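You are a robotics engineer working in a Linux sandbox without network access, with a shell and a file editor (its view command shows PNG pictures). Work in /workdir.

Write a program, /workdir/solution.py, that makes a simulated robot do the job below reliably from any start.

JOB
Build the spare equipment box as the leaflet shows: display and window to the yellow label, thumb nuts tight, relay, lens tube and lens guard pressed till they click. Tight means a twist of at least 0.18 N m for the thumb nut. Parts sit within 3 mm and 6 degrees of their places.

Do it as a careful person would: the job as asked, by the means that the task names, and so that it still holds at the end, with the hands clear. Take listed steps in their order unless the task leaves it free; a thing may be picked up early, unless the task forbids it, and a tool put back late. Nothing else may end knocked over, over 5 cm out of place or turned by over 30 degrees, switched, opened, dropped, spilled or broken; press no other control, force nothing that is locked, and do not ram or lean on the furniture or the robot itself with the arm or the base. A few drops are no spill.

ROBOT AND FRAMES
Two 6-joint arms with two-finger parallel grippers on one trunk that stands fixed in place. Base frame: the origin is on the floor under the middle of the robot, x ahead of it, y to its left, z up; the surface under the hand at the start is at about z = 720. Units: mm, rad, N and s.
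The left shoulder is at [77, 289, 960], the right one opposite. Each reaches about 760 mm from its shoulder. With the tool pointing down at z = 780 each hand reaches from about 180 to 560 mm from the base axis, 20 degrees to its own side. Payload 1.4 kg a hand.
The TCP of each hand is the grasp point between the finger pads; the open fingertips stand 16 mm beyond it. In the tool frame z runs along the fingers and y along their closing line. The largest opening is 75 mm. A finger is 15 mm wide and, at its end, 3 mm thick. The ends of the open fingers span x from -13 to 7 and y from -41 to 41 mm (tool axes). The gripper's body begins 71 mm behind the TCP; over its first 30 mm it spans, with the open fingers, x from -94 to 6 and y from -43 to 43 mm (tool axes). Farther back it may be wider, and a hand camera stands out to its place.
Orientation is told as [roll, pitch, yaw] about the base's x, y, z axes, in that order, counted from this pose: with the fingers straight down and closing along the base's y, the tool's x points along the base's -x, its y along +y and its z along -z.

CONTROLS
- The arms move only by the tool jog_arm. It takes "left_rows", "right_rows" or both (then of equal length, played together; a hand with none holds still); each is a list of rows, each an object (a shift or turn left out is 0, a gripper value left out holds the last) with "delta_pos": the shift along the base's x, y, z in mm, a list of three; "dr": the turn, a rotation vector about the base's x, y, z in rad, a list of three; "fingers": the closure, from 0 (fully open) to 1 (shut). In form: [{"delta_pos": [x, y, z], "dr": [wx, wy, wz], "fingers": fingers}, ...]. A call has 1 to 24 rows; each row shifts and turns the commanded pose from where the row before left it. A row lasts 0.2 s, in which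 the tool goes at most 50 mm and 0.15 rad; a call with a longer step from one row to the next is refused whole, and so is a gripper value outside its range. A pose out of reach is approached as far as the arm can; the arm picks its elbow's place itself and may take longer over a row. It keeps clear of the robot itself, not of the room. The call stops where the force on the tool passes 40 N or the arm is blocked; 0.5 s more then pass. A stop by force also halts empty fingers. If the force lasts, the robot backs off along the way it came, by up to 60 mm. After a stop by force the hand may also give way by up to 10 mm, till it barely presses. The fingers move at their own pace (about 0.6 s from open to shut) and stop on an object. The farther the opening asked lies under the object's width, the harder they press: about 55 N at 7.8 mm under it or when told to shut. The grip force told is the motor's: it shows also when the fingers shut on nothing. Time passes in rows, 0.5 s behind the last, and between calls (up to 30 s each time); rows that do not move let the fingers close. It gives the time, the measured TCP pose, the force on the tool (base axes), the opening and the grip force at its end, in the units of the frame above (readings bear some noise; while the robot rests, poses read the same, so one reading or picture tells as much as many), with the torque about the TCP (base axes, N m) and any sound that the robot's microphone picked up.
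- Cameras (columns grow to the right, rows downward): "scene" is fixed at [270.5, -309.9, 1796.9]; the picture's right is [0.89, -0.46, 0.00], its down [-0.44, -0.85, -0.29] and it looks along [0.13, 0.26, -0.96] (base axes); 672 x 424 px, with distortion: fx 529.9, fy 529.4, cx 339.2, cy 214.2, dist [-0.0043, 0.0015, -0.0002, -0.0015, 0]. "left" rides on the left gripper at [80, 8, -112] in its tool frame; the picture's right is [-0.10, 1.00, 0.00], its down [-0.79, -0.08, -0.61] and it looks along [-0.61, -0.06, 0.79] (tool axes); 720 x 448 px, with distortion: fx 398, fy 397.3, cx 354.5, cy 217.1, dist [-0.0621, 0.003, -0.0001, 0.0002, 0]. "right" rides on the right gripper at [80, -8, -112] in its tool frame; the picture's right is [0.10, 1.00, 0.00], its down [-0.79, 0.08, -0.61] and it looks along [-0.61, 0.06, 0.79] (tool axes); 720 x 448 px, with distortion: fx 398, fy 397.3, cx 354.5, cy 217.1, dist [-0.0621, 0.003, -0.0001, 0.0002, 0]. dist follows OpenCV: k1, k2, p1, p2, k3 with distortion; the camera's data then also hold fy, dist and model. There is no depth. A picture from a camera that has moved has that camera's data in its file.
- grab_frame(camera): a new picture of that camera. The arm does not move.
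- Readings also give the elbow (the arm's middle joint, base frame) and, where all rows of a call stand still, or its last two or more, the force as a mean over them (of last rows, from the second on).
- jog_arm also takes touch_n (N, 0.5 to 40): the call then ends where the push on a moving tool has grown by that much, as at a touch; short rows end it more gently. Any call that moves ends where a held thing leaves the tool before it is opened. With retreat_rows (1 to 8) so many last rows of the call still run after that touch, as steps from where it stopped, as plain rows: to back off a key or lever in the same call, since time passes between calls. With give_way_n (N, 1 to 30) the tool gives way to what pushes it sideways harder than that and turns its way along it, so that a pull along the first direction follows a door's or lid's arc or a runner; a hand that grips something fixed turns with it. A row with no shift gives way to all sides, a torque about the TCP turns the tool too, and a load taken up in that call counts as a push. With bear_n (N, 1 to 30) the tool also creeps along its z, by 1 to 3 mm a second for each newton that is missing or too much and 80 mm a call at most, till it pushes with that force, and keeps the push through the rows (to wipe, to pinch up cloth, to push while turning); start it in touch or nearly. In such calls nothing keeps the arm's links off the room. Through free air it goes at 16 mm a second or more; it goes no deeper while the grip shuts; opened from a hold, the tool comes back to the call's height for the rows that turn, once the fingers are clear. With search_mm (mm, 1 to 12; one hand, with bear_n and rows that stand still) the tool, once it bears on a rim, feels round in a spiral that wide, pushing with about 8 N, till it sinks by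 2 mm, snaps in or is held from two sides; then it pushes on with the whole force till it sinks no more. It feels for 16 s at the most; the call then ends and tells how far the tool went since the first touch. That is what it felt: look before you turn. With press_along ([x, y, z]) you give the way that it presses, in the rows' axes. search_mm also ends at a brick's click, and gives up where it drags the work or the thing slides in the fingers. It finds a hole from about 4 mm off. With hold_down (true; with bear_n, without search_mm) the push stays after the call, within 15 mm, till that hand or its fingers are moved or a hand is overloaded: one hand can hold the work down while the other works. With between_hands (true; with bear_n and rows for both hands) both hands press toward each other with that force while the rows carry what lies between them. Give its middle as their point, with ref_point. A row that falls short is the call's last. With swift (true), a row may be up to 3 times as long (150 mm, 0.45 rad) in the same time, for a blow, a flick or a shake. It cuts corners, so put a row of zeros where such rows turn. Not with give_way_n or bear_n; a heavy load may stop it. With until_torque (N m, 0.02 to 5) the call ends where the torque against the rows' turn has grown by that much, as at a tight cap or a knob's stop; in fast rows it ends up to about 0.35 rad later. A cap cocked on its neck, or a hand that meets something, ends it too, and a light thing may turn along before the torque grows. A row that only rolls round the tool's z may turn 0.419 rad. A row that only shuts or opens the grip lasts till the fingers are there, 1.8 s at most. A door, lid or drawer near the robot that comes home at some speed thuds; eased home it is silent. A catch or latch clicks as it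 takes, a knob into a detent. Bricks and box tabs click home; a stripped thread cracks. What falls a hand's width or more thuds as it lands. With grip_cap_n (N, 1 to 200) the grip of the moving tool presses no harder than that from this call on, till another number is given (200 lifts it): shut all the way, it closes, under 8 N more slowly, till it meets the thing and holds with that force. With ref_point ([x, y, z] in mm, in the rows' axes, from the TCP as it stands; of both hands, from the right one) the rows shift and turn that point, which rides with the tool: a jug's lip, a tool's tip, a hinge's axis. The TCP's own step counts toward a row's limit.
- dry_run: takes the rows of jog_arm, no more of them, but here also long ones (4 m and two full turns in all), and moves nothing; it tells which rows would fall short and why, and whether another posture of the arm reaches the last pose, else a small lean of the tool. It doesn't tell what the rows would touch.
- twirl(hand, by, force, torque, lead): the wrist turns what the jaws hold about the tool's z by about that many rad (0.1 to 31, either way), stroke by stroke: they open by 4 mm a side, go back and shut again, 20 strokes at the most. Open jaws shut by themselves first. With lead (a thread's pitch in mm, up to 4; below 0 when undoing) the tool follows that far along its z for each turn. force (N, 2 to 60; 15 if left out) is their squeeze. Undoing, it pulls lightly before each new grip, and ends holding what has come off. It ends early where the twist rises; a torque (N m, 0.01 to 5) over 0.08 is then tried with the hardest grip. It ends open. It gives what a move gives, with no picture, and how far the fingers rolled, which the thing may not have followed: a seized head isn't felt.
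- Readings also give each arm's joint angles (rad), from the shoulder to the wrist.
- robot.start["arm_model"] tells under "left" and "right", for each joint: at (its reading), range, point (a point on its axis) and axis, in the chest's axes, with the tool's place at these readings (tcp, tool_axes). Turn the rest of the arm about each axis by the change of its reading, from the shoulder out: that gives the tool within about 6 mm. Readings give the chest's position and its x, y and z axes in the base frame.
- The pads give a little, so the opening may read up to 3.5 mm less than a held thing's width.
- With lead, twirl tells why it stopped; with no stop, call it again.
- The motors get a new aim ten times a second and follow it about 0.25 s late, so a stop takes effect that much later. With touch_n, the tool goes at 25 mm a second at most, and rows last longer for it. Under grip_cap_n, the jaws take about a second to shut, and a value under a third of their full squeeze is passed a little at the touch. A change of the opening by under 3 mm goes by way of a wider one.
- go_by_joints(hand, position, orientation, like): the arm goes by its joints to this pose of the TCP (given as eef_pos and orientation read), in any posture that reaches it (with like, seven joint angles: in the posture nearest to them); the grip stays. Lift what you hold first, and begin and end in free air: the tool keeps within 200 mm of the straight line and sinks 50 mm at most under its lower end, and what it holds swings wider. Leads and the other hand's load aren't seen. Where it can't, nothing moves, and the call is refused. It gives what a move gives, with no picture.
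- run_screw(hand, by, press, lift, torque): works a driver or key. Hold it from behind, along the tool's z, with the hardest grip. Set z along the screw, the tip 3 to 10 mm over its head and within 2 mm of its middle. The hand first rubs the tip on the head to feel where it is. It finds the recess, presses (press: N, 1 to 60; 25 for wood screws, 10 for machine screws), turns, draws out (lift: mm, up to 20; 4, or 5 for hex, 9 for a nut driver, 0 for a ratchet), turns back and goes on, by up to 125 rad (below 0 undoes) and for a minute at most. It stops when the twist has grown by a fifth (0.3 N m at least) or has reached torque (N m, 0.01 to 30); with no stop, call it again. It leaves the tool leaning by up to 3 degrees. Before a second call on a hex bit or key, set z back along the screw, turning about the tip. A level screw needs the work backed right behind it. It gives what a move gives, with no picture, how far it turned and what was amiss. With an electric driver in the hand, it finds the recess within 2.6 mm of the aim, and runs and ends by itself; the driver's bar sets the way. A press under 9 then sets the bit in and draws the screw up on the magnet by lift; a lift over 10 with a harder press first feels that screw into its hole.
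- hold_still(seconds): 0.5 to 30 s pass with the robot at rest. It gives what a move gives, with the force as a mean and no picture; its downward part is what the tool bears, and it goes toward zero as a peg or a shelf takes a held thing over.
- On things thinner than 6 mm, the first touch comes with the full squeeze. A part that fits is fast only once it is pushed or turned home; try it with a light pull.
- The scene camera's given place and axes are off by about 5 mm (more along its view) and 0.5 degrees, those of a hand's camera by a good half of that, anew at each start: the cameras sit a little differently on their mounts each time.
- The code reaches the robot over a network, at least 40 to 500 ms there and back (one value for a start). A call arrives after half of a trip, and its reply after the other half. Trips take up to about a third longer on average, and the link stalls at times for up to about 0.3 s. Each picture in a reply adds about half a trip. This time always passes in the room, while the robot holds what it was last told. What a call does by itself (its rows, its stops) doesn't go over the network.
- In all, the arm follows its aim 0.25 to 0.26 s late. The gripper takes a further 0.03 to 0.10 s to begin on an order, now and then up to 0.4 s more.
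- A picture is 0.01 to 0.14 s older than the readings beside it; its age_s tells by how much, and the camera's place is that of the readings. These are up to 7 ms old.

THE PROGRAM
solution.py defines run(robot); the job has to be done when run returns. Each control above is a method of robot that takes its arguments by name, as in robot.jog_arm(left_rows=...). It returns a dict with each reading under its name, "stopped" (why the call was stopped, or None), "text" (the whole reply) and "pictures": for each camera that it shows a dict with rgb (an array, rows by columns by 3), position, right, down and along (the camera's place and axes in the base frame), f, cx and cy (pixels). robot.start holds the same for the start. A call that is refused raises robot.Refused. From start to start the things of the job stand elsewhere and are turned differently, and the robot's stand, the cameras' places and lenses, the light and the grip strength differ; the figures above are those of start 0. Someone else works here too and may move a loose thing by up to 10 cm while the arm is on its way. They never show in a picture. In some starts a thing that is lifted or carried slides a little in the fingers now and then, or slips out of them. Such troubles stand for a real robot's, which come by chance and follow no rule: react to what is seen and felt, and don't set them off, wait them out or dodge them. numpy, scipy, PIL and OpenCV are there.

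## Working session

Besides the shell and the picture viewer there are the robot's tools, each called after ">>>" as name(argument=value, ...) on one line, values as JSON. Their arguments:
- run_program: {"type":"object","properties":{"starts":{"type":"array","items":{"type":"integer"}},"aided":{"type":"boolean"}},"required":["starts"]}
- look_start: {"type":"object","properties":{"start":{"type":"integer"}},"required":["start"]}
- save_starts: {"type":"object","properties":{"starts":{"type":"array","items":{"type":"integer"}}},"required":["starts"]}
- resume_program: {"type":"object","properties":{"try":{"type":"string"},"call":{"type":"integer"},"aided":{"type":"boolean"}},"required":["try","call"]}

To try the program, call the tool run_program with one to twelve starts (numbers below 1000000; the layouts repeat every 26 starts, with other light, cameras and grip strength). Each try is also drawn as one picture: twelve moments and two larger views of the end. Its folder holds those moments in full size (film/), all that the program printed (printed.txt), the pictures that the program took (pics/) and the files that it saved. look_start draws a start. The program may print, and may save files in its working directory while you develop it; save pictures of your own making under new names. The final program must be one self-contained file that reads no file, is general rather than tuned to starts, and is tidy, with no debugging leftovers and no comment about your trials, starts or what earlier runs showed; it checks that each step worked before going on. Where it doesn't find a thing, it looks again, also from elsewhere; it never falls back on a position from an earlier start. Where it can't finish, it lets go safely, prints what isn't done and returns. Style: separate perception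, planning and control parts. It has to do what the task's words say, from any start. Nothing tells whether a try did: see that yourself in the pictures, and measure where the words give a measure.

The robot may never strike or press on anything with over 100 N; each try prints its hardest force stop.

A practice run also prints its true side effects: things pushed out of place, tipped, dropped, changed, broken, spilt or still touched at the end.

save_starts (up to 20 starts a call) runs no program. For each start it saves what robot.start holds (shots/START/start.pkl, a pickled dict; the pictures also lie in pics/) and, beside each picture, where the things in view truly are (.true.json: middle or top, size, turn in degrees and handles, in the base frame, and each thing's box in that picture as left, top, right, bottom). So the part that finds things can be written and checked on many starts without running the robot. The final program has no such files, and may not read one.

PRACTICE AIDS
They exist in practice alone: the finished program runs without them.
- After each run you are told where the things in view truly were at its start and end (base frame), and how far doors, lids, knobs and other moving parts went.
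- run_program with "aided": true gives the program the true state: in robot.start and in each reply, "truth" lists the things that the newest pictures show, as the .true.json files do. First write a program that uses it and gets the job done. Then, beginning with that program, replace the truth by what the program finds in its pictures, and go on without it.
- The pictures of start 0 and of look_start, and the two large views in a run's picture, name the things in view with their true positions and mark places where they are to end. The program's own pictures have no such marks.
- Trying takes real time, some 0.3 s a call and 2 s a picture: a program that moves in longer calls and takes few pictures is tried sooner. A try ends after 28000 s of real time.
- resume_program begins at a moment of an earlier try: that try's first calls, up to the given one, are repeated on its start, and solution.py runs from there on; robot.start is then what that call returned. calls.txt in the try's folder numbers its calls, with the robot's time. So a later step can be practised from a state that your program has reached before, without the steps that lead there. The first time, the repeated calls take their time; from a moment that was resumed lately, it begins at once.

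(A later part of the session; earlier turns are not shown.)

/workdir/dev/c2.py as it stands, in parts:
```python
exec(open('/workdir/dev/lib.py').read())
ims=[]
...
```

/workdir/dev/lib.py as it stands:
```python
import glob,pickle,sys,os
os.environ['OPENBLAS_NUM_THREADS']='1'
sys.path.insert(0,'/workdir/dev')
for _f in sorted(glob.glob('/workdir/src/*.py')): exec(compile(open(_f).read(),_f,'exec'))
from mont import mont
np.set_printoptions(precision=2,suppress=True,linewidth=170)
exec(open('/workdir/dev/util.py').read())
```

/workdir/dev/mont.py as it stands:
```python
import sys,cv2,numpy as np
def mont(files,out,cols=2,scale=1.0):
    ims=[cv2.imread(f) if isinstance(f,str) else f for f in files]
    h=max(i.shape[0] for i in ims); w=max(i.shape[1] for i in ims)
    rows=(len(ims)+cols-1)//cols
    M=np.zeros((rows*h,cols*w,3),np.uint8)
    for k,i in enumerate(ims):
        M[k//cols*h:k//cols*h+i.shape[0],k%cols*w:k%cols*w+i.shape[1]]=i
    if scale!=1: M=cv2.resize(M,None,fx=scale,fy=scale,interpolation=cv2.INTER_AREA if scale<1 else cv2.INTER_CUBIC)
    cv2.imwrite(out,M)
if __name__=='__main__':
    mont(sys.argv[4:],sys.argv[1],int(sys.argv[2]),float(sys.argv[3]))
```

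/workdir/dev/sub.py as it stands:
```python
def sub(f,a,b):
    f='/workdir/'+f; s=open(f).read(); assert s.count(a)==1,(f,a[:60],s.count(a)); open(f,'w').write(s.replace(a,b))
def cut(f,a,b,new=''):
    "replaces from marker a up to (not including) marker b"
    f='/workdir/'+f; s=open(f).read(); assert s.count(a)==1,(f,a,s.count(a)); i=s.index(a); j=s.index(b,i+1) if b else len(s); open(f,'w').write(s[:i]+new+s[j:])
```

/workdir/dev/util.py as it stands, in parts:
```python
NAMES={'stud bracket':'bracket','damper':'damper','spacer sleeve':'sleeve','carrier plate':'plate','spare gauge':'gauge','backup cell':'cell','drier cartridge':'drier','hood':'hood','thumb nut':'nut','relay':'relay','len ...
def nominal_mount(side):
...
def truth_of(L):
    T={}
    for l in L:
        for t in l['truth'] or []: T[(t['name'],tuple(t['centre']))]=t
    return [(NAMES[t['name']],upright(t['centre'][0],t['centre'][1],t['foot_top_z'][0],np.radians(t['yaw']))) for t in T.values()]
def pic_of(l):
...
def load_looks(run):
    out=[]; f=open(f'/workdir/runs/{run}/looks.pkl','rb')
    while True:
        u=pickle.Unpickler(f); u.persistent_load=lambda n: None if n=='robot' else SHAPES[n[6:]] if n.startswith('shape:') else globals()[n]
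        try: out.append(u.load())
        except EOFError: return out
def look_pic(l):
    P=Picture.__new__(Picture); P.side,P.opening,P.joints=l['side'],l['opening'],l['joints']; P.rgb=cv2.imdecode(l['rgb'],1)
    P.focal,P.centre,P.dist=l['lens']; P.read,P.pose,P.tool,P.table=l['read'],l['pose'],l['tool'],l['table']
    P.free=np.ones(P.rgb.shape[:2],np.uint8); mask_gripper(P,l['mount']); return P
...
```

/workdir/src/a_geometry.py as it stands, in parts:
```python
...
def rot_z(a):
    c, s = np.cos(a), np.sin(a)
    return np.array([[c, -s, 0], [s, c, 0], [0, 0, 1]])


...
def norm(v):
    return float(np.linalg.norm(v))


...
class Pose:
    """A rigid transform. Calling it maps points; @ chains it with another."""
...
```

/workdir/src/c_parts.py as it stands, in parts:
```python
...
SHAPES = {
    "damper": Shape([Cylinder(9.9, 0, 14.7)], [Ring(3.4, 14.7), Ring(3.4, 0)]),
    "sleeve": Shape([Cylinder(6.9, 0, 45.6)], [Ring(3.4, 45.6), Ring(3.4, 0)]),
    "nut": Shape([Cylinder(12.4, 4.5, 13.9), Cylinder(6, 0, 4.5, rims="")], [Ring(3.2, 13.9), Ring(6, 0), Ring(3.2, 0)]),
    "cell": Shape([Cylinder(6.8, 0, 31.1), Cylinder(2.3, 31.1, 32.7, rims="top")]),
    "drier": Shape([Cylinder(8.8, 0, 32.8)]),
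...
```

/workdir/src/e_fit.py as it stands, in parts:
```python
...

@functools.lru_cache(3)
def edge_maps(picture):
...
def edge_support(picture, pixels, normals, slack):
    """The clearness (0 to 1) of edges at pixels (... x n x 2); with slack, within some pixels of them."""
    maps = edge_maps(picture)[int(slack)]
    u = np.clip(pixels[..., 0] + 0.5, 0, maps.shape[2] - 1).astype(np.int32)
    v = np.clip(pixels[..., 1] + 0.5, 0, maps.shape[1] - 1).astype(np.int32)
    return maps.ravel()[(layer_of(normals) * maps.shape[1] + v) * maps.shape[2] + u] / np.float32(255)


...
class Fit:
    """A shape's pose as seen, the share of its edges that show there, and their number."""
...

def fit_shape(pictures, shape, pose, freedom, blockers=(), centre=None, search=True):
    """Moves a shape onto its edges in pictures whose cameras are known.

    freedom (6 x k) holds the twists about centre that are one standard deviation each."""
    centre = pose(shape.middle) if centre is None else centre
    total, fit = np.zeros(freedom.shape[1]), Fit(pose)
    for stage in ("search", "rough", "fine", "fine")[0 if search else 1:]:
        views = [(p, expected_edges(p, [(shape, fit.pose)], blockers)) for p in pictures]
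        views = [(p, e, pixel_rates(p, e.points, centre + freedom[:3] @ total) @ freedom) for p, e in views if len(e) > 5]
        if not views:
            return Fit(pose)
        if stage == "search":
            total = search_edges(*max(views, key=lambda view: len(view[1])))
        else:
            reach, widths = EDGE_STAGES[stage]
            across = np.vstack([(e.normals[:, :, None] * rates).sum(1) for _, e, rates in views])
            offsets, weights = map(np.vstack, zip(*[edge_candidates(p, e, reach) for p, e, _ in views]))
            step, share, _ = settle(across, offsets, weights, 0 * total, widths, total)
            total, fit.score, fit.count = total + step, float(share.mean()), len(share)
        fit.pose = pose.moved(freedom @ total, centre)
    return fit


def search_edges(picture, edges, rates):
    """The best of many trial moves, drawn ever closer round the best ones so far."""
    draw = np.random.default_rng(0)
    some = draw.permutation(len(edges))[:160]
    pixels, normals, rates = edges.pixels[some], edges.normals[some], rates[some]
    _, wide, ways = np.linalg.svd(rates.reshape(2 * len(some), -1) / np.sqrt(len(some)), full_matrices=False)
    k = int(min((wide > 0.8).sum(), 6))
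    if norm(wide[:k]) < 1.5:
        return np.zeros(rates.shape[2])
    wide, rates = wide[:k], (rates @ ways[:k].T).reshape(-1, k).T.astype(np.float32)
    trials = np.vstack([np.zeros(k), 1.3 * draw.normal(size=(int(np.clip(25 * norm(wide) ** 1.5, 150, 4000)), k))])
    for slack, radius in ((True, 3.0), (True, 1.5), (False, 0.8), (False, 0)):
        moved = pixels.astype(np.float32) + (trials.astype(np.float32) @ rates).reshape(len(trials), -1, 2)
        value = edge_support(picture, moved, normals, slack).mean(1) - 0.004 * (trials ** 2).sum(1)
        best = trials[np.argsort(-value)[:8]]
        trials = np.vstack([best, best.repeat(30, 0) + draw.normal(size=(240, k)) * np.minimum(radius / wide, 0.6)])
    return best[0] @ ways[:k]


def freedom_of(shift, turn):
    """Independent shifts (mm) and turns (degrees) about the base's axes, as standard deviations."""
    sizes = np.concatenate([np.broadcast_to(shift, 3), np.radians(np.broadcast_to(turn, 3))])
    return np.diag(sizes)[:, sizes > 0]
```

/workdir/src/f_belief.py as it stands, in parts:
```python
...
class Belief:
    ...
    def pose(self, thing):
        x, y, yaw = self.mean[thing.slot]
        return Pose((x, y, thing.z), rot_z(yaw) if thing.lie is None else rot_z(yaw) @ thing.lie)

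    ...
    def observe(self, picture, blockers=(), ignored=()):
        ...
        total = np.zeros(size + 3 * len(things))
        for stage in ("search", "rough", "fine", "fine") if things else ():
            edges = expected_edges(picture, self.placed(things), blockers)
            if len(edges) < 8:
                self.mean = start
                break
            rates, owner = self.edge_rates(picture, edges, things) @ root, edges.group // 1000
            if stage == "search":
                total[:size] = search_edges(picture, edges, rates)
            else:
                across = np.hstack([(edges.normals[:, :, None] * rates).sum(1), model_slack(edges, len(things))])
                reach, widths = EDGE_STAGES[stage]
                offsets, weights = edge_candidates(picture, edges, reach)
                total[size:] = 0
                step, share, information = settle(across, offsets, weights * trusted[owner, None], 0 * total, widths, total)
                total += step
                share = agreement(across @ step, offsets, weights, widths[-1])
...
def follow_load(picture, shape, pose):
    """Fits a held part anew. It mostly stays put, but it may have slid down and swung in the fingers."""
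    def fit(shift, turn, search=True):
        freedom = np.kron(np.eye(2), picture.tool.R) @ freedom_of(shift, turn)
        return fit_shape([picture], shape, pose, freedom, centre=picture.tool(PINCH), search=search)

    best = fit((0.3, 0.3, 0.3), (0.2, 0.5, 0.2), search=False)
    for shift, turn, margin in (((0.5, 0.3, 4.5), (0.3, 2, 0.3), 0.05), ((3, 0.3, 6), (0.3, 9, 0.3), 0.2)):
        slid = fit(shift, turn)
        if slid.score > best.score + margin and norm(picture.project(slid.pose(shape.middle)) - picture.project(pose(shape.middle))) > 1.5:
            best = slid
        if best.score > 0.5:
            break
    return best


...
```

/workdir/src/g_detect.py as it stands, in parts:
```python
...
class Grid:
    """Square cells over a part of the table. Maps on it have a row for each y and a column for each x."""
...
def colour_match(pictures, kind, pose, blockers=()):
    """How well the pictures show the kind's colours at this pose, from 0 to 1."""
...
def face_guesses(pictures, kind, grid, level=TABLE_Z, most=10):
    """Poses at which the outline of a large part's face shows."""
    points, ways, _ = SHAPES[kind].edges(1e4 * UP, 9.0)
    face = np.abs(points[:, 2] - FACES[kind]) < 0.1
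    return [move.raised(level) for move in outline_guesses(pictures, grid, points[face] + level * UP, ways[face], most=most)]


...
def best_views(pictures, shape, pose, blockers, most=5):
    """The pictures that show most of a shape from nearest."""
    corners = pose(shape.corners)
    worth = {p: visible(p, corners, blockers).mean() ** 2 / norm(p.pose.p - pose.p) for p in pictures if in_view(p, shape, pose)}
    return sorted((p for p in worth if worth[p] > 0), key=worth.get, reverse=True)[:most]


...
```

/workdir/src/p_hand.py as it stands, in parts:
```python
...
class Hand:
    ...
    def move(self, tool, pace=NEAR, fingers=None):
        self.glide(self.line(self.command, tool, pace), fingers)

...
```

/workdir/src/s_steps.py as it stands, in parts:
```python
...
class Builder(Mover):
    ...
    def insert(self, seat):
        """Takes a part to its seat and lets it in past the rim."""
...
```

View /tmp/a.png

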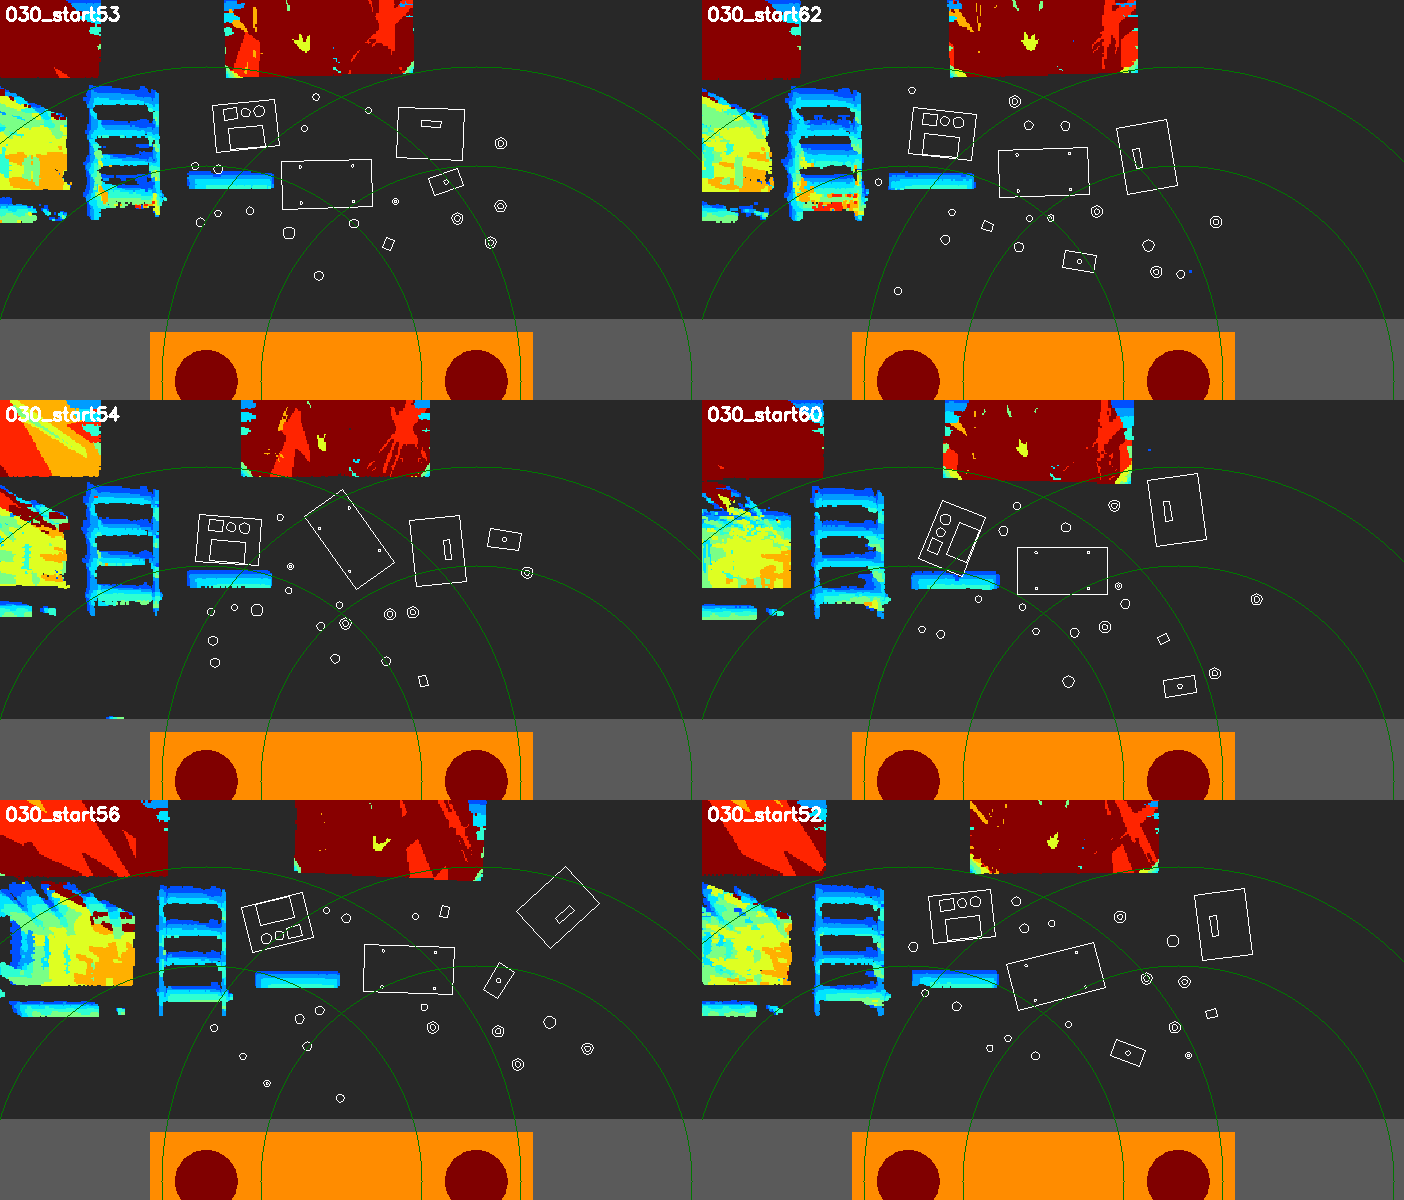

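```bash
cd /workdir && grep -n "push_home" -A14 runs/030_start52/log.txt | grep -A14 -E "relay|tube|guard" | cut -c1-260 | head -70
```

```text
271-[168 327s]     look damper#3:0.87/74[ 2.3 -0.7] tube#10:0.80/62 plate#5:0.80/339[ 1.7 -1.3] sleeve#13:0.75/38[ 1.8 -0.6] | low:  tool [582.7 288.6 788.1]
272-[169 329s]     ~ jog_a l 3 [ -1.    0.1 -32.7]  at [581.4, 284.0, 760.7] F [1.4, 0.4, 0.8] M [0.01, 0.04, 0.0] op 39.7  
273-[170 329s]     look damper#3:0.82/80[ 2.3 -0.8] tube#10:0.79/51 plate#5:0.77/342[ 1.6 -1.3] sleeve#13:0.80/32[ 1.8 -0.6] | low:  tool [581.  288.6 756.2]
--
297:[185 354s]  push_home left Seat(damper (58.0, 40.0, 20.0))
298-[186 356s]     ~ jog_a l 2 [0. 0. 0.]  at [412.5, -17.2, 758.6] F [-1.1, 1.8, 3.9] M [0.0, -0.02, 0.01] op 30.7  
299-[187 358s]    ~ jog_a l 9 [-0.5  2.  93.9]  at [411.9, -15.4, 850.6] F [-6.7, 5.0, -0.6] M [0.0, -0.06, 0.05] op 30.7  
300-[188 358s]    look damper#3:0.76/59[ 1.  -0.8] bracket#0:0.78/90[ 0.6 -0.7] sleeve#12:0.88/69[ 1.9 -0.1] sleeve#13:0.86/62[ 1.7 -0.7] | low:  tool [415.3 -11.6 848.7]
301-[188 358s] CHECKPOINT damper real 752s cpu 114s pics 73
302-[189 360s]   ~ jog_a l 2 [-0.   0.2 14. ]  at [412.2, -15.1, 863.7] F [-1.3, 1.0, -1.0] M [-0.03, -0.04, 0.01] op 30.7  
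303-[189 360s] fit Seat(damper (-58.0, -40.0, 20.0))
304-[189 360s]  bring Seat(damper (-58.0, -40.0, 20.0))
305-[189 360s]   pick damper#4 G(left w20 t35 h-25 o40 c1.9 at[619.  44. 741.] )
306-[189 360s]    park right
307-[190 365s]      ~ jog_a l 14 [205.3  53.  -73. ]  at [617.1, 37.7, 791.3] F [4.9, -3.3, 0.1] M [0.01, 0.09, 0.01] op 40.2  
308-[191 365s]      look damper#4:0.85/79[ 0.9 -1.6] sleeve#11:0.51/90[ 0.3 -1.6] damper#1:0.91/68[ 1.1 -1.6] plate#5:0.85/192[ 1.6 -1.3] | low:  tool [617.8  43.1 785.5]
309-[192 367s]      ~ jog_a l 3 [  0.9   0.7 -29.4]  at [618.4, 37.6, 763.2] F [-3.3, 1.4, 1.3] M [0.06, 0.07, 0.0] op 40.2  
--
430-[273 494s]      look plate#5:0.73/292[ 1.5 -1.4] sleeve#11:0.53/66[ 0.2 -1.5] nut#19:0.65/25[ 0.6 -1.3] guard#20:0.74/35 | low:  tool [677.  155.8 786.2]
431-[274 496s]      ~ jog_a l 3 [  0.6  -1.1 -30.6]  at [678.0, 148.3, 757.8] F [-9.4, 1.8, 2.5] M [0.01, -0.03, -0.02] op 43.3  
--
480:[308 554s]  push_home left Seat(plate (0.0, 0.0, 35.0))
481-[309 556s]     ~ jog_a l 2 [0. 0. 0.]  at [332.6, -49.7, 779.6] F [0.7, -0.2, 0.2] M [-0.01, 0.02, 0.0] op 56.5  
482-[310 558s]    ~ jog_a l 7 [-0.2  1.6 78.9]  at [332.1, -47.1, 855.6] F [0.1, -0.4, -1.5] M [-0.03, -0.01, 0.0] op 56.5  
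483-[311 558s]    look plate#5:0.81/395[0.1 0.3] bracket#0:0.63/98[0.5 0.1] drier#9:0.66/55[ 0.3 -0.3] gauge#6:0.66/124[0.7 0.1] | low:  tool [332.8 -41.7 851.1]
484-[311 558s] CHECKPOINT plate real 1096s cpu 146s pics 118
485-[312 560s]   ~ jog_a l 2 [-0.2  1.1 15.1]  at [331.9, -47.1, 872.0] F [-4.2, 6.3, -0.4] M [-0.06, 0.02, -0.01] op 56.5  
486-[312 560s] fit Seat(gauge (0.0, -26.0, 4.4))
487-[312 560s]  bring Seat(gauge (0.0, -26.0, 4.4))
488-[312 560s]   -> M(gauge#6 G(right w39.5 t0 h68 o60 c0.2 at[ 346. -187.  754.] ) -> P([334.  -43.7 759.4] y-28) h152)
489-[312 560s]  pick gauge#6 G(right w39.5 t0 h68 o60 c0.2 at[ 346. -187.  754.] )
490-[312 560s]   park left
491-[313 566s]      ~ jog_a l 24 [-106.8  539.4  111.5]  at [227.0, 491.8, 983.3] F [2.1, 2.8, 0.2] M [-0.02, 0.02, -0.01] op 56.5  
--
525-[336 599s] fit Seat(relay (-31.0, 29.3, 4.4))
526-[336 599s]  bring Seat(relay (-31.0, 29.3, 4.4))
527-[336 599s]   -> M(relay#7 G(right w18 t0 h286 o38 c0.3 at[ 433. -374.  750.] ) -> P([332.5  19.5 759.4] y-28) h-28)
528-[336 599s]  pick relay#7 G(right w18 t0 h286 o38 c0.3 at[ 433. -374.  750.] )
529-[336 599s]   park left
530-[337 605s]     ~ jog_a r 24 [  71.  -200.9   29.9]  at [400.5, -245.6, 863.0] F [-1.6, -0.3, 0.0] M [0.01, -0.02, 0.03] op 37.7  
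531-[338 610s]     ~ jog_a r 19 [  37.2 -133.3  -59.2]  at [437.7, -379.7, 804.7] F [-1.6, 1.2, 1.6] M [0.02, 0.02, 0.06] op 37.7  
532-[339 610s]     look relay#7:0.82/74 nut#18:0.74/71[ 0.1 -0.4] guard#20:0.86/43 hood#15:0.49/179[-0.7 -0.5] | low:  tool [ 433.9 -374.7  802.6]
533-[340 611s]     ~ jog_a r 3 [  0.2   0.6 -32. ]  at [437.9, -378.9, 773.1] F [-1.4, 0.2, 1.3] M [0.03, 0.0, -0.01] op 37.7  
534-[341 611s]     look relay#7:0.79/87 nut#18:0.70/74[ 0.2 -0.4] guard#20:0.95/3 hood#15:0.52/156[-0.6 -0.5] | low:  tool [ 433.7 -374.4  770.8]
--
553:[355 632s]  push_home right Seat(relay (-31.0, 29.3, 4.4))
554-[356 635s]     ~ jog_a r 10 [0. 0. 0.] {'bear_n': np.int64(22)} at [330.5, 25.5, 792.4] F [-0.3, -3.3, 22.8] M [-0.39, -0.26, -0.05] op 16.5  
555-[357 635s]     look plate#5:0.65/304[ 0.4 -0.4] damper#2:0.82/11[1.7 0. ] gauge#6:0.62/123[ 1.2 -0.4] bracket#0:0.48/116[0.7 0.2] | low:  tool [334.   19.7 790.2]
556-[358 637s]     ~ jog_a r 2 [0. 0. 0.]  at [332.0, 24.7, 781.5] F [0.2, -0.2, 1.1] M [0.03, 0.03, 0.01] op 27.7  
557-[359 638s]    ~ jog_a r 2 [ 1.8 -1.1 19.2]  at [333.4, 24.1, 797.4] F [-0.3, -0.1, -1.4] M [0.0, 0.0, -0.05] op 27.7  
558-[360 638s]    look relay#7:0.77/76 plate#5:0.66/385[ 0.3 -0.5] damper#2:0.93/11[ 1.6 -0.1] gauge#6:0.58/113[ 1.1 -0.5] | low:  tool [335.5  18.2 792.2]
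559-[360 638s] CHECKPOINT relay real 1259s cpu 159s pics 137
560-[361 640s]   ~ jog_a r 3 [ 0.8 -0.5 23.3]  at [334.6, 23.4, 822.1] F [-0.5, -0.4, -2.1] M [0.03, 0.0, 0.01] op 27.7  
561-[361 640s] fit Seat(cell (3.0, 29.3, 4.4))
562-[361 640s]  bring Seat(cell (3.0, 29.3, 4.4))
563-[361 640s]   -> M(cell#8 G(right w14 t0 h-5 o34 c0.0 at[ 341. -322.  750.] ) -> P([362.7   4.  759.4] y-28) h45)
564-[361 640s]  pick cell#8 G(right w14 t0 h-5 o34 c0.0 at[ 341. -322.  750.] )
565-[361 640s]   park left
566-[362 644s]     ~ jog_a r 16 [   8.2 -345.8  -19.9]  at [342.6, -323.9, 803.5] F [-1.2, 0.6, 1.6] M [0.02, 0.04, 0.0] op 33.8  
567-[363 644s]     look cell#8:0.75/76[-0.3 -0.3] nut#16:0.60/15[-100.9   21. ] sleeve#14:0.76/72[0.  0.1] nut#18:0.70/54[ 0.2 -0.3] | low:  tool [ 341.4 -323.2  802.7]
--
592:[379 665s]  push_home right Seat(cell (3.0, 29.3, 4.4))
593-[380 666s]     ~ jog_a r 2 [0. 0. 0.]  at [358.4, 10.4, 788.5] F [-1.0, 0.5, 2.0] M [-0.03, 0.05, 0.02] op 23.5  
594-[381 668s]    ~ jog_a r 3 [ 0.8 -0.1 33.6]  at [359.3, 9.9, 818.6] F [-1.1, -0.6, -1.2] M [0.03, -0.02, -0.01] op 23.5  
595-[382 668s]    look cell#8:0.61/62[1.3 0.2] relay#7:0.57/80 plate#5:0.77/308[ 0.4 -0.3] gauge#6:0.77/91[ 1.2 -0.2] | low:  tool [364.2   5.8 815. ]
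596-[382 668s] CHECKPOINT cell real 1320s cpu 164s pics 146
597-[383 669s]   ~ jog_a r 1 [ 0.2 -0.   4.8]  at [359.3, 10.1, 823.5] F [0.6, 1.1, -1.5] M [-0.01, 0.0, 0.0] op 23.5  
598-[383 669s] fit Seat(drier (33.0, 29.3, 4.4))
599-[383 669s]  bring Seat(drier (33.0, 29.3, 4.4))
600-[383 669s]   -> M(drier#9 G(left w18 t0 h-109 o38 c0.3 at[ 266. -129.  750.] ) -> P([389.3  -9.9 759.4] y-28) h2)
```

```bash
cd /workdir && cat > /tmp/v.py <<'EOF'
exec(open('/workdir/dev/lib.py').read())
ims=[]
for run,c in (('030_start57',333),('030_start60',362)):
    L=[l for l in load_looks(run) if l['call']>c][:6]
    for l in L:
        P=look_pic(l); im=cv2.resize(cv2.convertScaleAbs(P.rgb[...,::-1].copy(),alpha=1.3),None,fx=0.66,fy=0.66,interpolation=cv2.INTER_AREA); cv2.putText(im,f"{l['call']} {l['side']}",(4,16),0,0.6,(255,0,255),2); ims.append(im)
    print([(t['centre'],t['foot_top_z'],t['yaw'],t['tilt']) for l in L for t in l['truth'] if t['name']=='carrier plate'][-1:], [p.p for k,w,p in L[0]['things'] if k=='plate'])
mont(ims,'/tmp/a.png',3)
EOF
python /tmp/v.py
```

```text
[([376.0, 446.0, 746.0], [720.0, 771.0], 28.0, 21)] [array([389.6 , 415.54, 720.  ])]
[([394.0, 67.0, 745.0], [720.0, 769.0], -32.0, 20)] [array([380.6 ,  19.86, 720.  ])]
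```

View /tmp/a.png

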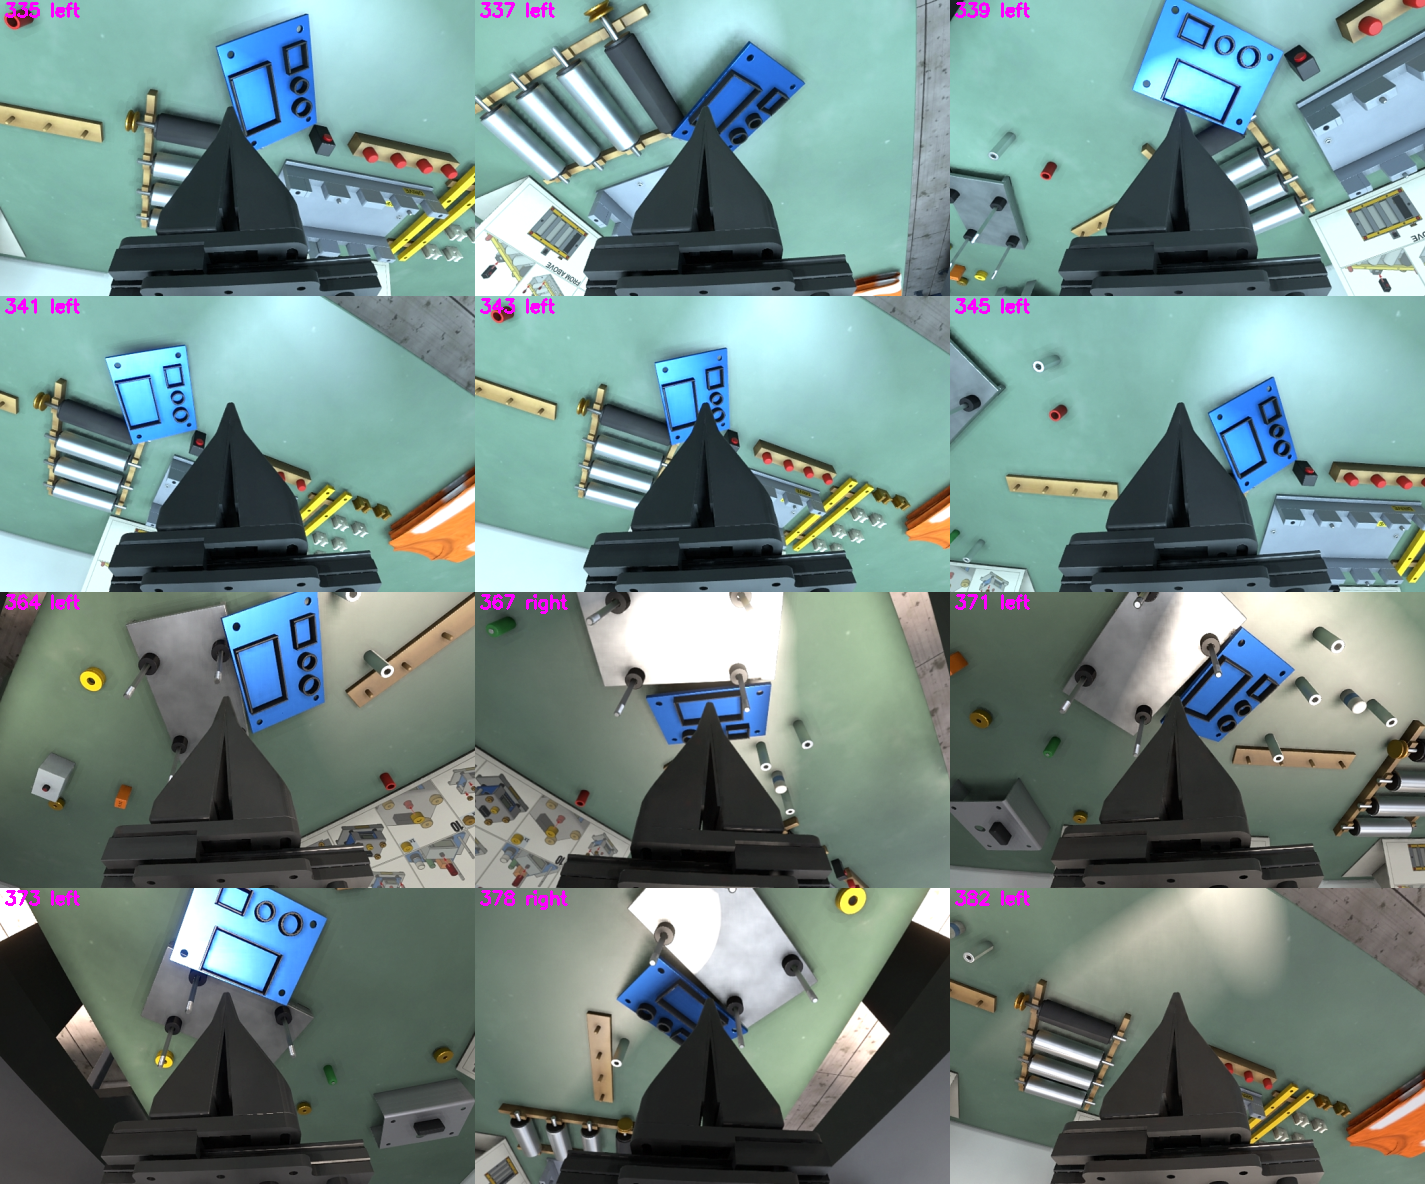

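```bash
cd /workdir && cat dev/mock.py
```

```text
# kinematic stand-in for the robot with a flat-colour ray caster; only for exercising code paths
COL={'damper':(28,28,30),'sleeve':(190,195,200),'nut':(170,135,40),'cell':(30,130,60),'drier':(70,100,135),'relay':(215,110,35),'tube':(170,40,40),'guard':(215,180,25),
     'gauge':(175,178,182),'plate':(20,80,175),'bracket':(150,152,156),'hood':(165,167,172),'junk':(150,110,70)}
class MockRefused(Exception): pass
class Mock:
    Refused=MockRefused
    def __init__(s,start,things,mean,seed=0,junk=()):
        s.start=start; s.B=Belief(); s.B.mean[:48]=mean[:48]; s.rng=np.random.default_rng(seed)
        for side in SIDES: s.B.errors(side)[2]=0
        s.things=[[k,p,None] for k,p in things]; s.junk=list(junk); s.t=0.; s.cmd={d:tool_of(d,start) for d in SIDES}; s.read=dict(s.cmd); s.open={d:75. for d in SIDES}; s.held={d:None for d in SIDES}
        s.rays={}; s.events=[]; s.hook=None; s.turned={}; s.torque=dict.fromkeys(SIDES,0); s.clutter=None
    def true(s,side,read=None):
        read=read or s.read[side]; return s.B.true_tool(side,read,inverse(side,read))
    def reply(s,text='',stopped=None):
        o={'t':s.t,'stopped':stopped,'text':text,'pictures':{}}
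        for d in SIDES:
            r=s.read[d]; q=inverse(d,r); g=SIGN[d]
            o.update({d+'_eef_pos':r.p.round(1).tolist(),d+'_orientation':Rotation.from_matrix(r.R@TOOL_DOWN).as_euler('xyz').tolist(),d+'_ft_force':[0,0,0],d+'_moment':[0,0,s.torque[d]],d+'_opening':s.open[d],d+'_grip_force':0,
                      d+'_joint angles':[g*q[0],q[1],0,q[2],q[3],g*q[4]+np.pi/2,g*q[5]]})
        return o
    def seat_under(s,th):
        k,p,_=th
        for seat in [x for step in LEAFLET for x in step if x.kind==k]:
            base=[t for t in s.things if t[0]==seat.base][0]
            if base[0]=='bracket' or base[2]:
                g=nearest_fit(k,base[1]@Pose(seat.at),p.yaw)
                if norm(g.p[:2]-p.p[:2])<9 and p.p[2]>g.p[2]-15: return seat,g
        return None,None
    def floor(s,th):
        seat,g=s.seat_under(th) if not toppled(th[1]) else (None,None)
        if seat is None: return TABLE_Z+th[1].p[2]-footing(th[0],th[1])[2]
        inside=norm(g.p[:2]-th[1].p[:2])<1.0 or th[1].p[2]<g.p[2]+seat.entry-1
        if not inside: return g.p[2]+seat.entry
        if seat.finish=='screw': return g.p[2]+max(6-s.turned.get(id(th),0)/6.283,0)
        return g.p[2]+(3 if seat.finish=='click' and not s.turned.get(id(th)) else 0)
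    def goto(s,d,read):
        h=s.held[d]
        if h and h[0][0]=='bracket':
            a,b=s.true(d)(PINCH),s.true(d,read)(PINCH); ps=dragged(h[0][1],h[1],h[0][1]((*h[1],0))[:2]+(b-a)[:2],2)
            if ps: h[0][1]=ps[-1]
        elif h:
            f=s.floor(h[0]); p=s.true(d,read)@h[1]; seat,g=s.seat_under(h[0]); s.torque[d]=0
            if seat and seat.finish=='screw' and h[0][1].p[2]<g.p[2]+6.6:
                s.turned[id(h[0])]=t=min(s.turned.get(id(h[0]),0)-wrap(p.yaw-h[0][1].yaw),6*6.283+0.6); s.torque[d]=0.06+0.85*max(t-6*6.283,0)
                if t>1: read=read.shifted((*(g.p-p.p)[:2],f-p.p[2])); p=s.true(d,read)@h[1]
            if p.p[2]<f: read=read.raised(f-p.p[2]); p=s.true(d,read)@h[1]
            h[0][1]=p
        s.read[d]=read; s.collide(d)
    def collide(s,d):
        T=s.true(d); pts=T(np.vstack([finger_points(s.open[d])[::2],body_points(d)[::3]])); h=s.held[d]
        for th in s.things:
            if (h and th is h[0]) or norm(th[1].p[:2]-T.p[:2])>260: continue
            if SHAPES[th[0]].distance(th[1].inv()(pts)).min()<-1.2: s.event(f'HIT {d} {th[0]}')
            if h and h[0][0]!='bracket' and not th[2] and th[0]!='bracket' and SHAPES[th[0]].distance(th[1].inv()(h[0][1](SHAPES[h[0][0]].skin))).min()<-1: s.event(f'LOAD {h[0][0]} HITS {th[0]}')
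            if h and h[0][0]=='bracket' and SHAPES['bracket'].distance(h[0][1].inv()(th[1](SHAPES[th[0]].skin))).min()<-1: s.event(f'BRACKET HITS {th[0]}')
        if pts[:,2].min()<TABLE_Z-1: s.event(f'HIT {d} table')
    def event(s,e):
        if not s.events or s.events[-1][1]!=e or s.t-s.events[-1][0]>5: s.events.append((round(s.t),e)); note('EVENT',e)
    def drop(s,d):
        th=s.held[d][0]; s.held[d]=None
        if th[0]!='bracket':
            seat,g=s.seat_under(th) if not toppled(th[1]) else (None,None)
            if seat and s.floor(th)<g.p[2]+seat.entry-1: th[1],th[2]=g.raised(s.floor(th)-g.p[2]),seat
            else:
                foot=footing(th[0],th[1])
                if foot[2]>TABLE_Z+6: s.event(f'DROP {th[0]} {foot[2]-TABLE_Z:.0f}')
                R=th[1].R; k=np.abs(R[2]).argmax(); up=np.eye(3)[k]*np.sign(R[2,k])
                if k<2 and th[0] not in('relay','gauge'): up=unit(R[2]*(1,1,0))
                R=rot_of(unit(np.cross(R@up,UP))*np.arccos(np.clip((R@up)[2],-1,1)))@R
                th[1],th[2]=head_up(th[0],resting(th[0],R,np.array([*foot[:2],TABLE_Z]))),None
    def slip(s,d,lie=None,away=30):
        th=s.held[d][0]; s.held[d]=None; s.open[d]=0; s.event(f'SLIP {th[0]} {lie is not None}')
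        others=[(SHAPES[t[0]],t[1]) for t in s.things if t is not th]
        for n in range(200):
            p=resting(th[0],rot_z(s.rng.uniform(0,6.3))@(np.eye(3) if lie is None else lie),np.array([*(th[1].p[:2]+s.rng.normal(size=2)*(away+n)),TABLE_Z]))
            if all(sh.distance(q.inv()(p(SHAPES[th[0]].skin))).min()>1 for sh,q in others) and (s.clutter is None or s.clutter.bare[floor_cells(p(SHAPES[th[0]].corners))].all()): break
        th[1],th[2]=p,None
    def fingers(s,d,want):
        if s.held[d]:
            if want>s.open[d]+1.5: s.drop(d); s.open[d]=want
            return
        T=s.true(d); c=T(PINCH)
        if want<s.open[d]:
            for th in s.things:
                frame,holds=holds_at(th[0],th[1])
                for hold in holds:
                    l=frame.inv()(c)-(*hold.at,0); ok=hold.across is None or abs(np.sin(np.arctan2(T.R[1,1],T.R[0,1])-frame.yaw-hold.across))<0.3
                    if ok and norm(l[:2])<9 and hold.floor<l[2]<hold.floor+28 and want<hold.width<s.open[d]+1:
                        if th[0]!='bracket': th[1]=th[1].shifted(T.R[:,1]*((c-frame((*hold.at,0)))@T.R[:,1])*(1,1,0))
                        s.held[d]=(th,hold.at if th[0]=='bracket' else T.inv()@th[1]); s.open[d]=hold.width-1.3; return
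        s.open[d]=want
    def jog_arm(s,left_rows=None,right_rows=None,bear_n=None,until_torque=None,**k):
        text=''
        for d,rows in (('left',left_rows),('right',right_rows)):
            assert rows is None or 1<=len(rows)<=24
            for n,r in enumerate(rows or ()):
                dp,dr=np.array(r.get('delta_pos',(0,0,0)),float),np.array(r.get('dr',(0,0,0)),float)
                if norm(dp)>50 or norm(dr)>0.15: raise MockRefused(f'row too long {dp} {dr}')
            for n,r in enumerate(rows or ()):
                dp,dr=np.array(r.get('delta_pos',(0,0,0)),float),np.array(r.get('dr',(0,0,0)),float)
                if 'fingers' in r: s.fingers(d,75*(1-r['fingers']))
                c=Pose(s.cmd[d].p+dp,rot_of(dr)@s.cmd[d].R); q=inverse(d,c); s.t+=0.2
                if q is None or abs(q[3])>1.5 or abs(q[5])>2.06: s.cmd[d]=s.read[d]; s.event('out of reach'); return s.reply('out of reach')
                s.cmd[d]=c; s.goto(d,c.shifted(s.rng.normal(size=3)*0.4) if norm(dp)>0 else s.read[d])
                if s.hook and s.hook(s,d): s.cmd[d]=s.read[d]; return s.reply('heard: thud','the held thing left the tool')
                if until_torque and s.torque[d]>until_torque-0.05: s.cmd[d]=s.read[d]; return s.reply('','the torque grew')
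            if rows and bear_n and s.held[d]:
                th=s.held[d][0]; seat,g=s.seat_under(th)
                if seat and seat.finish=='click' and th[1].p[2]<g.p[2]+seat.entry-1 and not s.turned.get(id(th)): s.turned[id(th)]=1; text='heard: snap'
                s.goto(d,s.read[d].raised(-30)); s.cmd[d]=s.read[d]
        s.t+=0.7; return s.reply(text)
    def hold_still(s,seconds): s.t+=seconds; return s.reply()
    def grab_frame(s,camera):
        s.t+=0.3; data=dict(s.start['pictures'][camera]); P=Picture(camera,data,s.read[camera],None,0); P.pose=s.true(camera)@s.B.mount(camera)
        c=s.read[camera]@MOUNTS[camera]; data.update(position=c.p+(1,-1,0.5),right=c.R[:,0],down=c.R[:,1],along=c.R[:,2])
        h,w=P.rgb.shape[:2]
        if camera not in s.rays: s.rays[camera]=P.rays(np.stack(np.meshgrid(np.arange(w),np.arange(h)),-1).astype(float)).astype(np.float32)
        im=np.empty((h,w,3),np.float32); im[:]=(98,128,108); depth=np.full((h,w),1e9,np.float32); R=s.rays[camera]
        for shape,pose,kind in [(SHAPES[k],p,k) for k,p,_ in s.things]+s.junk:
            if not in_view(P,shape,pose): continue
            cam=pose.inv()@P.pose
            for n,(solid,hull) in enumerate(zip(shape.solids,shape.hulls)):
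                u=P.project(pose(hull)); x0,y0=np.maximum(u.min(0)-3,0).astype(int); x1,y1=np.minimum(u.max(0)+4,(w,h)).astype(int)
                if x1<=x0 or y1<=y0: continue
                way=R[y0:y1,x0:x1].reshape(-1,3)@cam.R.T; a,b=solid.span(cam.p,way); X=cam.p+way*a[:,None]; top=X[:,2]>hull[:,2].max()-0.02
                shade=np.where(top,1.15,0.62 if isinstance(solid,Cylinder) else np.where(np.abs(np.abs(X[:,0]-hull[:,0].mean())-np.ptp(hull[:,0])/2)<0.02,0.55,0.8))*(0.55 if n and kind in('plate','bracket') else 0.2 if n and kind=='hood' else 1)
                col=shade[:,None]*np.array(COL[kind])
                if kind=='drier': col[top]=(215,215,215)
                if kind=='gauge' and n: col=shade[:,None]*np.array(COL['tube'])
                for m in shape.marks:
                    if isinstance(m,Ring) and m.z==0: col[(X[:,2]<0.05)&(np.hypot(X[:,0]-m.x,X[:,1]-m.y)<m.r)]*=0.5; continue
                    if isinstance(m,Ring): col[top&(np.abs(X[:,2]-m.z)<0.1)&(np.hypot(X[:,0]-m.x,X[:,1]-m.y)<m.r)]*=0.3
                front=~top&(X[:,1]<hull[:,1].min()+0.02)&(np.abs(X[:,0])<25)&(n==0)
                if kind=='bracket': col[front&(X[:,2]>5)&(X[:,2]<16)]=(150,125,25)
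                if kind=='gauge': f=~top&(X[:,1]<hull[:,1].min()+0.02)&(n==0); col[f&(np.abs(X[:,0])<31)&(np.abs(X[:,2]-20)<10)]=(20,25,25); col[f&(np.abs(X[:,0]+5)<23.5)&(np.abs(X[:,2]-20)<8)]=(110,125,105)
                ok=((a<b)&(a>5)).reshape(y1-y0,-1)&(a.reshape(y1-y0,-1)<depth[y0:y1,x0:x1])
                depth[y0:y1,x0:x1][ok]=a.reshape(ok.shape)[ok]; im[y0:y1,x0:x1][ok]=col.reshape(*ok.shape,3)[ok]
        if camera!='scene':
            P.opening=s.open[camera]; mask_gripper(P,s.B.mount(camera),0); im[P.free==0]=25
        data['rgb']=np.clip(cv2.GaussianBlur(im,(0,0),0.8),0,255).astype(np.uint8); o=dict(t=s.t,text='',stopped=None); o['pictures']={camera:data}
        inv={v:k for k,v in NAMES.items()}
        o['truth']=[dict(name=inv[k],centre=p(SHAPES[k].middle*(0,0,1)).round(1).tolist(),foot_top_z=[round(p.p[2],1),round(p.p[2]+SHAPES[k].height,1)],yaw=round(np.degrees(p.yaw),1),tilt=round(np.degrees(p.lean))) for k,p,_ in s.things]
        return o
def mock_for(n,seed=0):
    st,L,T=survey_log(n); f=f'/workdir/dev/cache/full{n}.pkl'
    if os.path.exists(f): T=[(k,Pose(p,R)) for k,p,R in pickle.load(open(f,'rb'))]
    M=Mock(st,T,pickle.load(open(f'/workdir/dev/cache/true{n}.pkl','rb'))[1],seed)
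    M.maps=pickle.loads(zlib.decompress(open(f'/workdir/dev/cache/clutter{n}.z','rb').read())); X=FLOOR.points; g=(X[...,0]<410)|((X[...,0]<495)&(X[...,1]<370)); M.maps[1][g&(M.maps[0]>0)]=1; M.maps[0][g]=0; M.maps[0][(X[...,0]<520)&(X[...,1]<520)&(M.maps[0]>70)]=70; M.clutter=Clutter(*M.maps)
    return M
```

```bash
cd /workdir && cat > /tmp/e4.py <<'EOF'
import sys; sys.path.insert(0,'/workdir/dev')
from sub import *
cut('src/e_fit.py','def search_edges(picture, edges, rates):','def freedom_of(','''def search_edges(views):
    """The best of many trial moves, drawn ever closer round the best ones so far.

    views holds pictures, each with its expected edges and the rates at which their pixels move."""
    draw = np.random.default_rng(0)
    picks = [draw.permutation(len(edges))[:max(160 // len(views), 70)] for _, edges, _ in views]
    rates = np.vstack([view[2][some] for view, some in zip(views, picks)])
    _, wide, ways = np.linalg.svd(rates.reshape(2 * len(rates), -1) / np.sqrt(len(rates)), full_matrices=False)
    k = int(min((wide > 0.8).sum(), 6))
    if norm(wide[:k]) < 1.5:
        return np.zeros(rates.shape[2])
    views = [(picture, edges.pixels[some].astype(np.float32), edges.normals[some], (own[some] @ ways[:k].T).reshape(-1, k).T.astype(np.float32))
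             for (picture, edges, own), some in zip(views, picks)]
    trials = np.vstack([np.zeros(k), 1.3 * draw.normal(size=(int(np.clip(25 * norm(wide[:k]) ** 1.5, 150, 4000)), k))])
    for slack, radius in [(True, 3.0)] * (1 + 3 * (wide[k - 1] > 2 and k > 4)) + [(True, 1.5), (False, 0.8), (False, 0)]:
        support = sum(edge_support(picture, pixels + (trials.astype(np.float32) @ own).reshape(len(trials), -1, 2), normals, slack).sum(1)
                      for picture, pixels, normals, own in views)
        best = trials[np.argsort(0.004 * (trials ** 2).sum(1) - support / len(rates))[:8]]
        trials = np.vstack([best, best.repeat(30, 0) + draw.normal(size=(240, k)) * np.minimum(radius / wide[:k], 0.6)])
    return best[0] @ ways[:k]


''')
sub('src/e_fit.py','@functools.lru_cache(3)','@functools.lru_cache(5)')
sub('src/e_fit.py','centre=None, search=True):','centre=None, search=1):')
sub('src/e_fit.py','''that are one standard deviation each."""''','''that are one standard deviation each.
    It is first sought in as many pictures as `search` says."""''')
sub('src/e_fit.py','search_edges(*max(views, key=lambda view: len(view[1])))','search_edges(sorted(views, key=lambda view: -len(view[1]))[:search])')
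sub('src/f_belief.py','search_edges(picture, edges, rates)','search_edges([(picture, edges, rates)])')
sub('src/f_belief.py','def fit(shift, turn, search=True):','def fit(shift, turn, search=1):')
sub('src/f_belief.py','search=False)','search=0)')
EOF
python /tmp/e4.py && cat > /tmp/t2.py <<'EOF'
exec(open('/workdir/dev/lib.py').read()); import time
def lean_fit(pictures, kind, guess, blockers):
    shape, fit = SHAPES[kind], Fit(guess)
    pictures = best_views(pictures, shape, guess, blockers)
    for shift, turn in (((6,6,9), (12,12,5)), (3, 5)):
        fit = fit_shape(pictures, shape, fit.pose, freedom_of(shift, turn), blockers, search=4)
    return Fit(fit.pose, fit.score * colour_match(pictures, kind, fit.pose, blockers), fit.count)
for run,c in (('030_start57',333),('030_start60',362)):
    L=[l for l in load_looks(run) if l['call']>c][:5]; Ps=[look_pic(l) for l in L]
    others=[(SHAPES[k],p) for k,w,p in L[-1]['things'] if w in('table','built') and k!='plate']
    centre=[p.p for k,w,p in L[0]['things'] if k=='plate'][0]; grid=Grid(centre[:2]-197,centre[:2]+197)
    for n in (2,3,5):
      for level in (720,740,760):
        t0=time.process_time(); out=[]
        for src in ([Ps[:n]]+[[P] for P in Ps[:n]]):
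            for g in face_guesses(src,'plate',grid,level,2):
                for yaw in (0,np.pi):
                    gg=g@Pose(R=rot_z(yaw))
                    if colour_match(Ps[:n],'plate',gg,others)>0.12:
                        f=lean_fit(Ps[:n],'plate',gg,others); out.append((f.weight,len(src),f))
        out.sort(key=lambda o:-o[0]); b=out[0][2] if out else None
        print(run,n,level,len(out),[(round(w,2),s) for w,s,_ in out[:7]],b and (b.pose(SHAPES['plate'].middle),np.degrees(b.pose.lean).round(),np.degrees(b.pose.yaw).round()),f'{time.process_time()-t0:.1f}s',flush=True)
EOF
python /tmp/t2.py
```

```text
030_start57 2 720 6 [(0.74, 2), (0.74, 1), (0.74, 1), (0.13, 1), (0.12, 1), (0.12, 2)] (array([375.62, 446.96, 743.42]), np.float64(20.0), np.float64(28.0)) 3.4s
030_start57 2 740 6 [(0.74, 1), (0.74, 2), (0.26, 1), (0.19, 1), (0.16, 1), (0.13, 2)] (array([375.62, 446.96, 743.41]), np.float64(20.0), np.float64(28.0)) 2.7s
030_start57 2 760 4 [(0.74, 1), (0.74, 1), (0.22, 1), (0.2, 1)] (array([375.62, 446.96, 743.42]), np.float64(20.0), np.float64(28.0)) 2.8s
030_start57 3 720 9 [(0.49, 3), (0.49, 1), (0.49, 1), (0.49, 1), (0.23, 1), (0.23, 3), (0.23, 1)] (array([375.41, 446.66, 744.02]), np.float64(21.0), np.float64(28.0)) 4.6s
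030_start57 3 740 10 [(0.49, 1), (0.49, 1), (0.49, 3), (0.49, 1), (0.23, 1), (0.23, 1), (0.16, 1)] (array([375.41, 446.66, 744.02]), np.float64(21.0), np.float64(28.0)) 5.9s
030_start57 3 760 9 [(0.49, 1), (0.49, 3), (0.49, 1), (0.49, 1), (0.18, 1), (0.17, 1), (0.15, 1)] (array([375.41, 446.66, 744.02]), np.float64(21.0), np.float64(28.0)) 4.8s
030_start57 5 720 13 [(0.46, 5), (0.46, 1), (0.46, 1), (0.46, 1), (0.46, 1), (0.46, 1), (0.21, 1)] (array([375.49, 446.67, 744.16]), np.float64(21.0), np.float64(28.0)) 11.3s
030_start57 5 740 14 [(0.46, 1), (0.46, 1), (0.46, 1), (0.46, 1), (0.46, 5), (0.46, 1), (0.23, 1)] (array([375.49, 446.67, 744.16]), np.float64(21.0), np.float64(28.0)) 13.3s
030_start57 5 760 13 [(0.46, 1), (0.46, 1), (0.46, 1), (0.46, 1), (0.46, 5), (0.46, 1), (0.22, 5)] (array([375.49, 446.67, 744.16]), np.float64(21.0), np.float64(28.0)) 11.6s
030_start60 2 720 11 [(0.76, 1), (0.76, 1), (0.76, 2), (0.29, 1), (0.29, 2), (0.17, 2), (0.15, 1)] (array([392.95,  67.03, 744.48]), np.float64(20.0), np.float64(-32.0)) 4.5s
030_start60 2 740 10 [(0.76, 1), (0.76, 1), (0.76, 2), (0.29, 1), (0.29, 2), (0.29, 1), (0.19, 2)] (array([392.94,  67.03, 744.48]), np.float64(20.0), np.float64(-32.0)) 4.3s
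030_start60 2 760 12 [(0.76, 1), (0.76, 2), (0.76, 1), (0.29, 1), (0.29, 1), (0.21, 1), (0.19, 2)] (array([392.94,  67.03, 744.48]), np.float64(20.0), np.float64(-32.0)) 4.3s
030_start60 3 720 14 [(0.78, 3), (0.78, 1), (0.78, 1), (0.78, 1), (0.24, 1), (0.18, 3), (0.18, 1)] (array([392.89,  67.05, 744.49]), np.float64(20.0), np.float64(-32.0)) 7.1s
030_start60 3 740 10 [(0.78, 1), (0.78, 3), (0.78, 1), (0.78, 1), (0.24, 1), (0.24, 3), (0.2, 1)] (array([392.89,  67.05, 744.49]), np.float64(20.0), np.float64(-32.0)) 6.1s
030_start60 3 760 14 [(0.78, 1), (0.78, 1), (0.78, 3), (0.24, 1), (0.2, 1), (0.19, 3), (0.12, 1)] (array([392.89,  67.05, 744.49]), np.float64(20.0), np.float64(-32.0)) 7.5s
030_start60 5 720 22 [(0.57, 1), (0.57, 1), (0.57, 1), (0.57, 1), (0.57, 1), (0.57, 5), (0.23, 5)] (array([392.8 ,  67.06, 744.59]), np.float64(20.0), np.float64(-32.0)) 15.5s
030_start60 5 740 16 [(0.57, 1), (0.57, 1), (0.57, 1), (0.57, 1), (0.57, 1), (0.57, 5), (0.16, 1)] (array([392.8 ,  67.06, 744.59]), np.float64(20.0), np.float64(-32.0)) 12.7s
030_start60 5 760 20 [(0.57, 5), (0.57, 1), (0.57, 1), (0.57, 1), (0.23, 5), (0.23, 1), (0.16, 1)] (array([392.8 ,  67.06, 744.59]), np.float64(20.0), np.float64(-32.0)) 18.4s
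```

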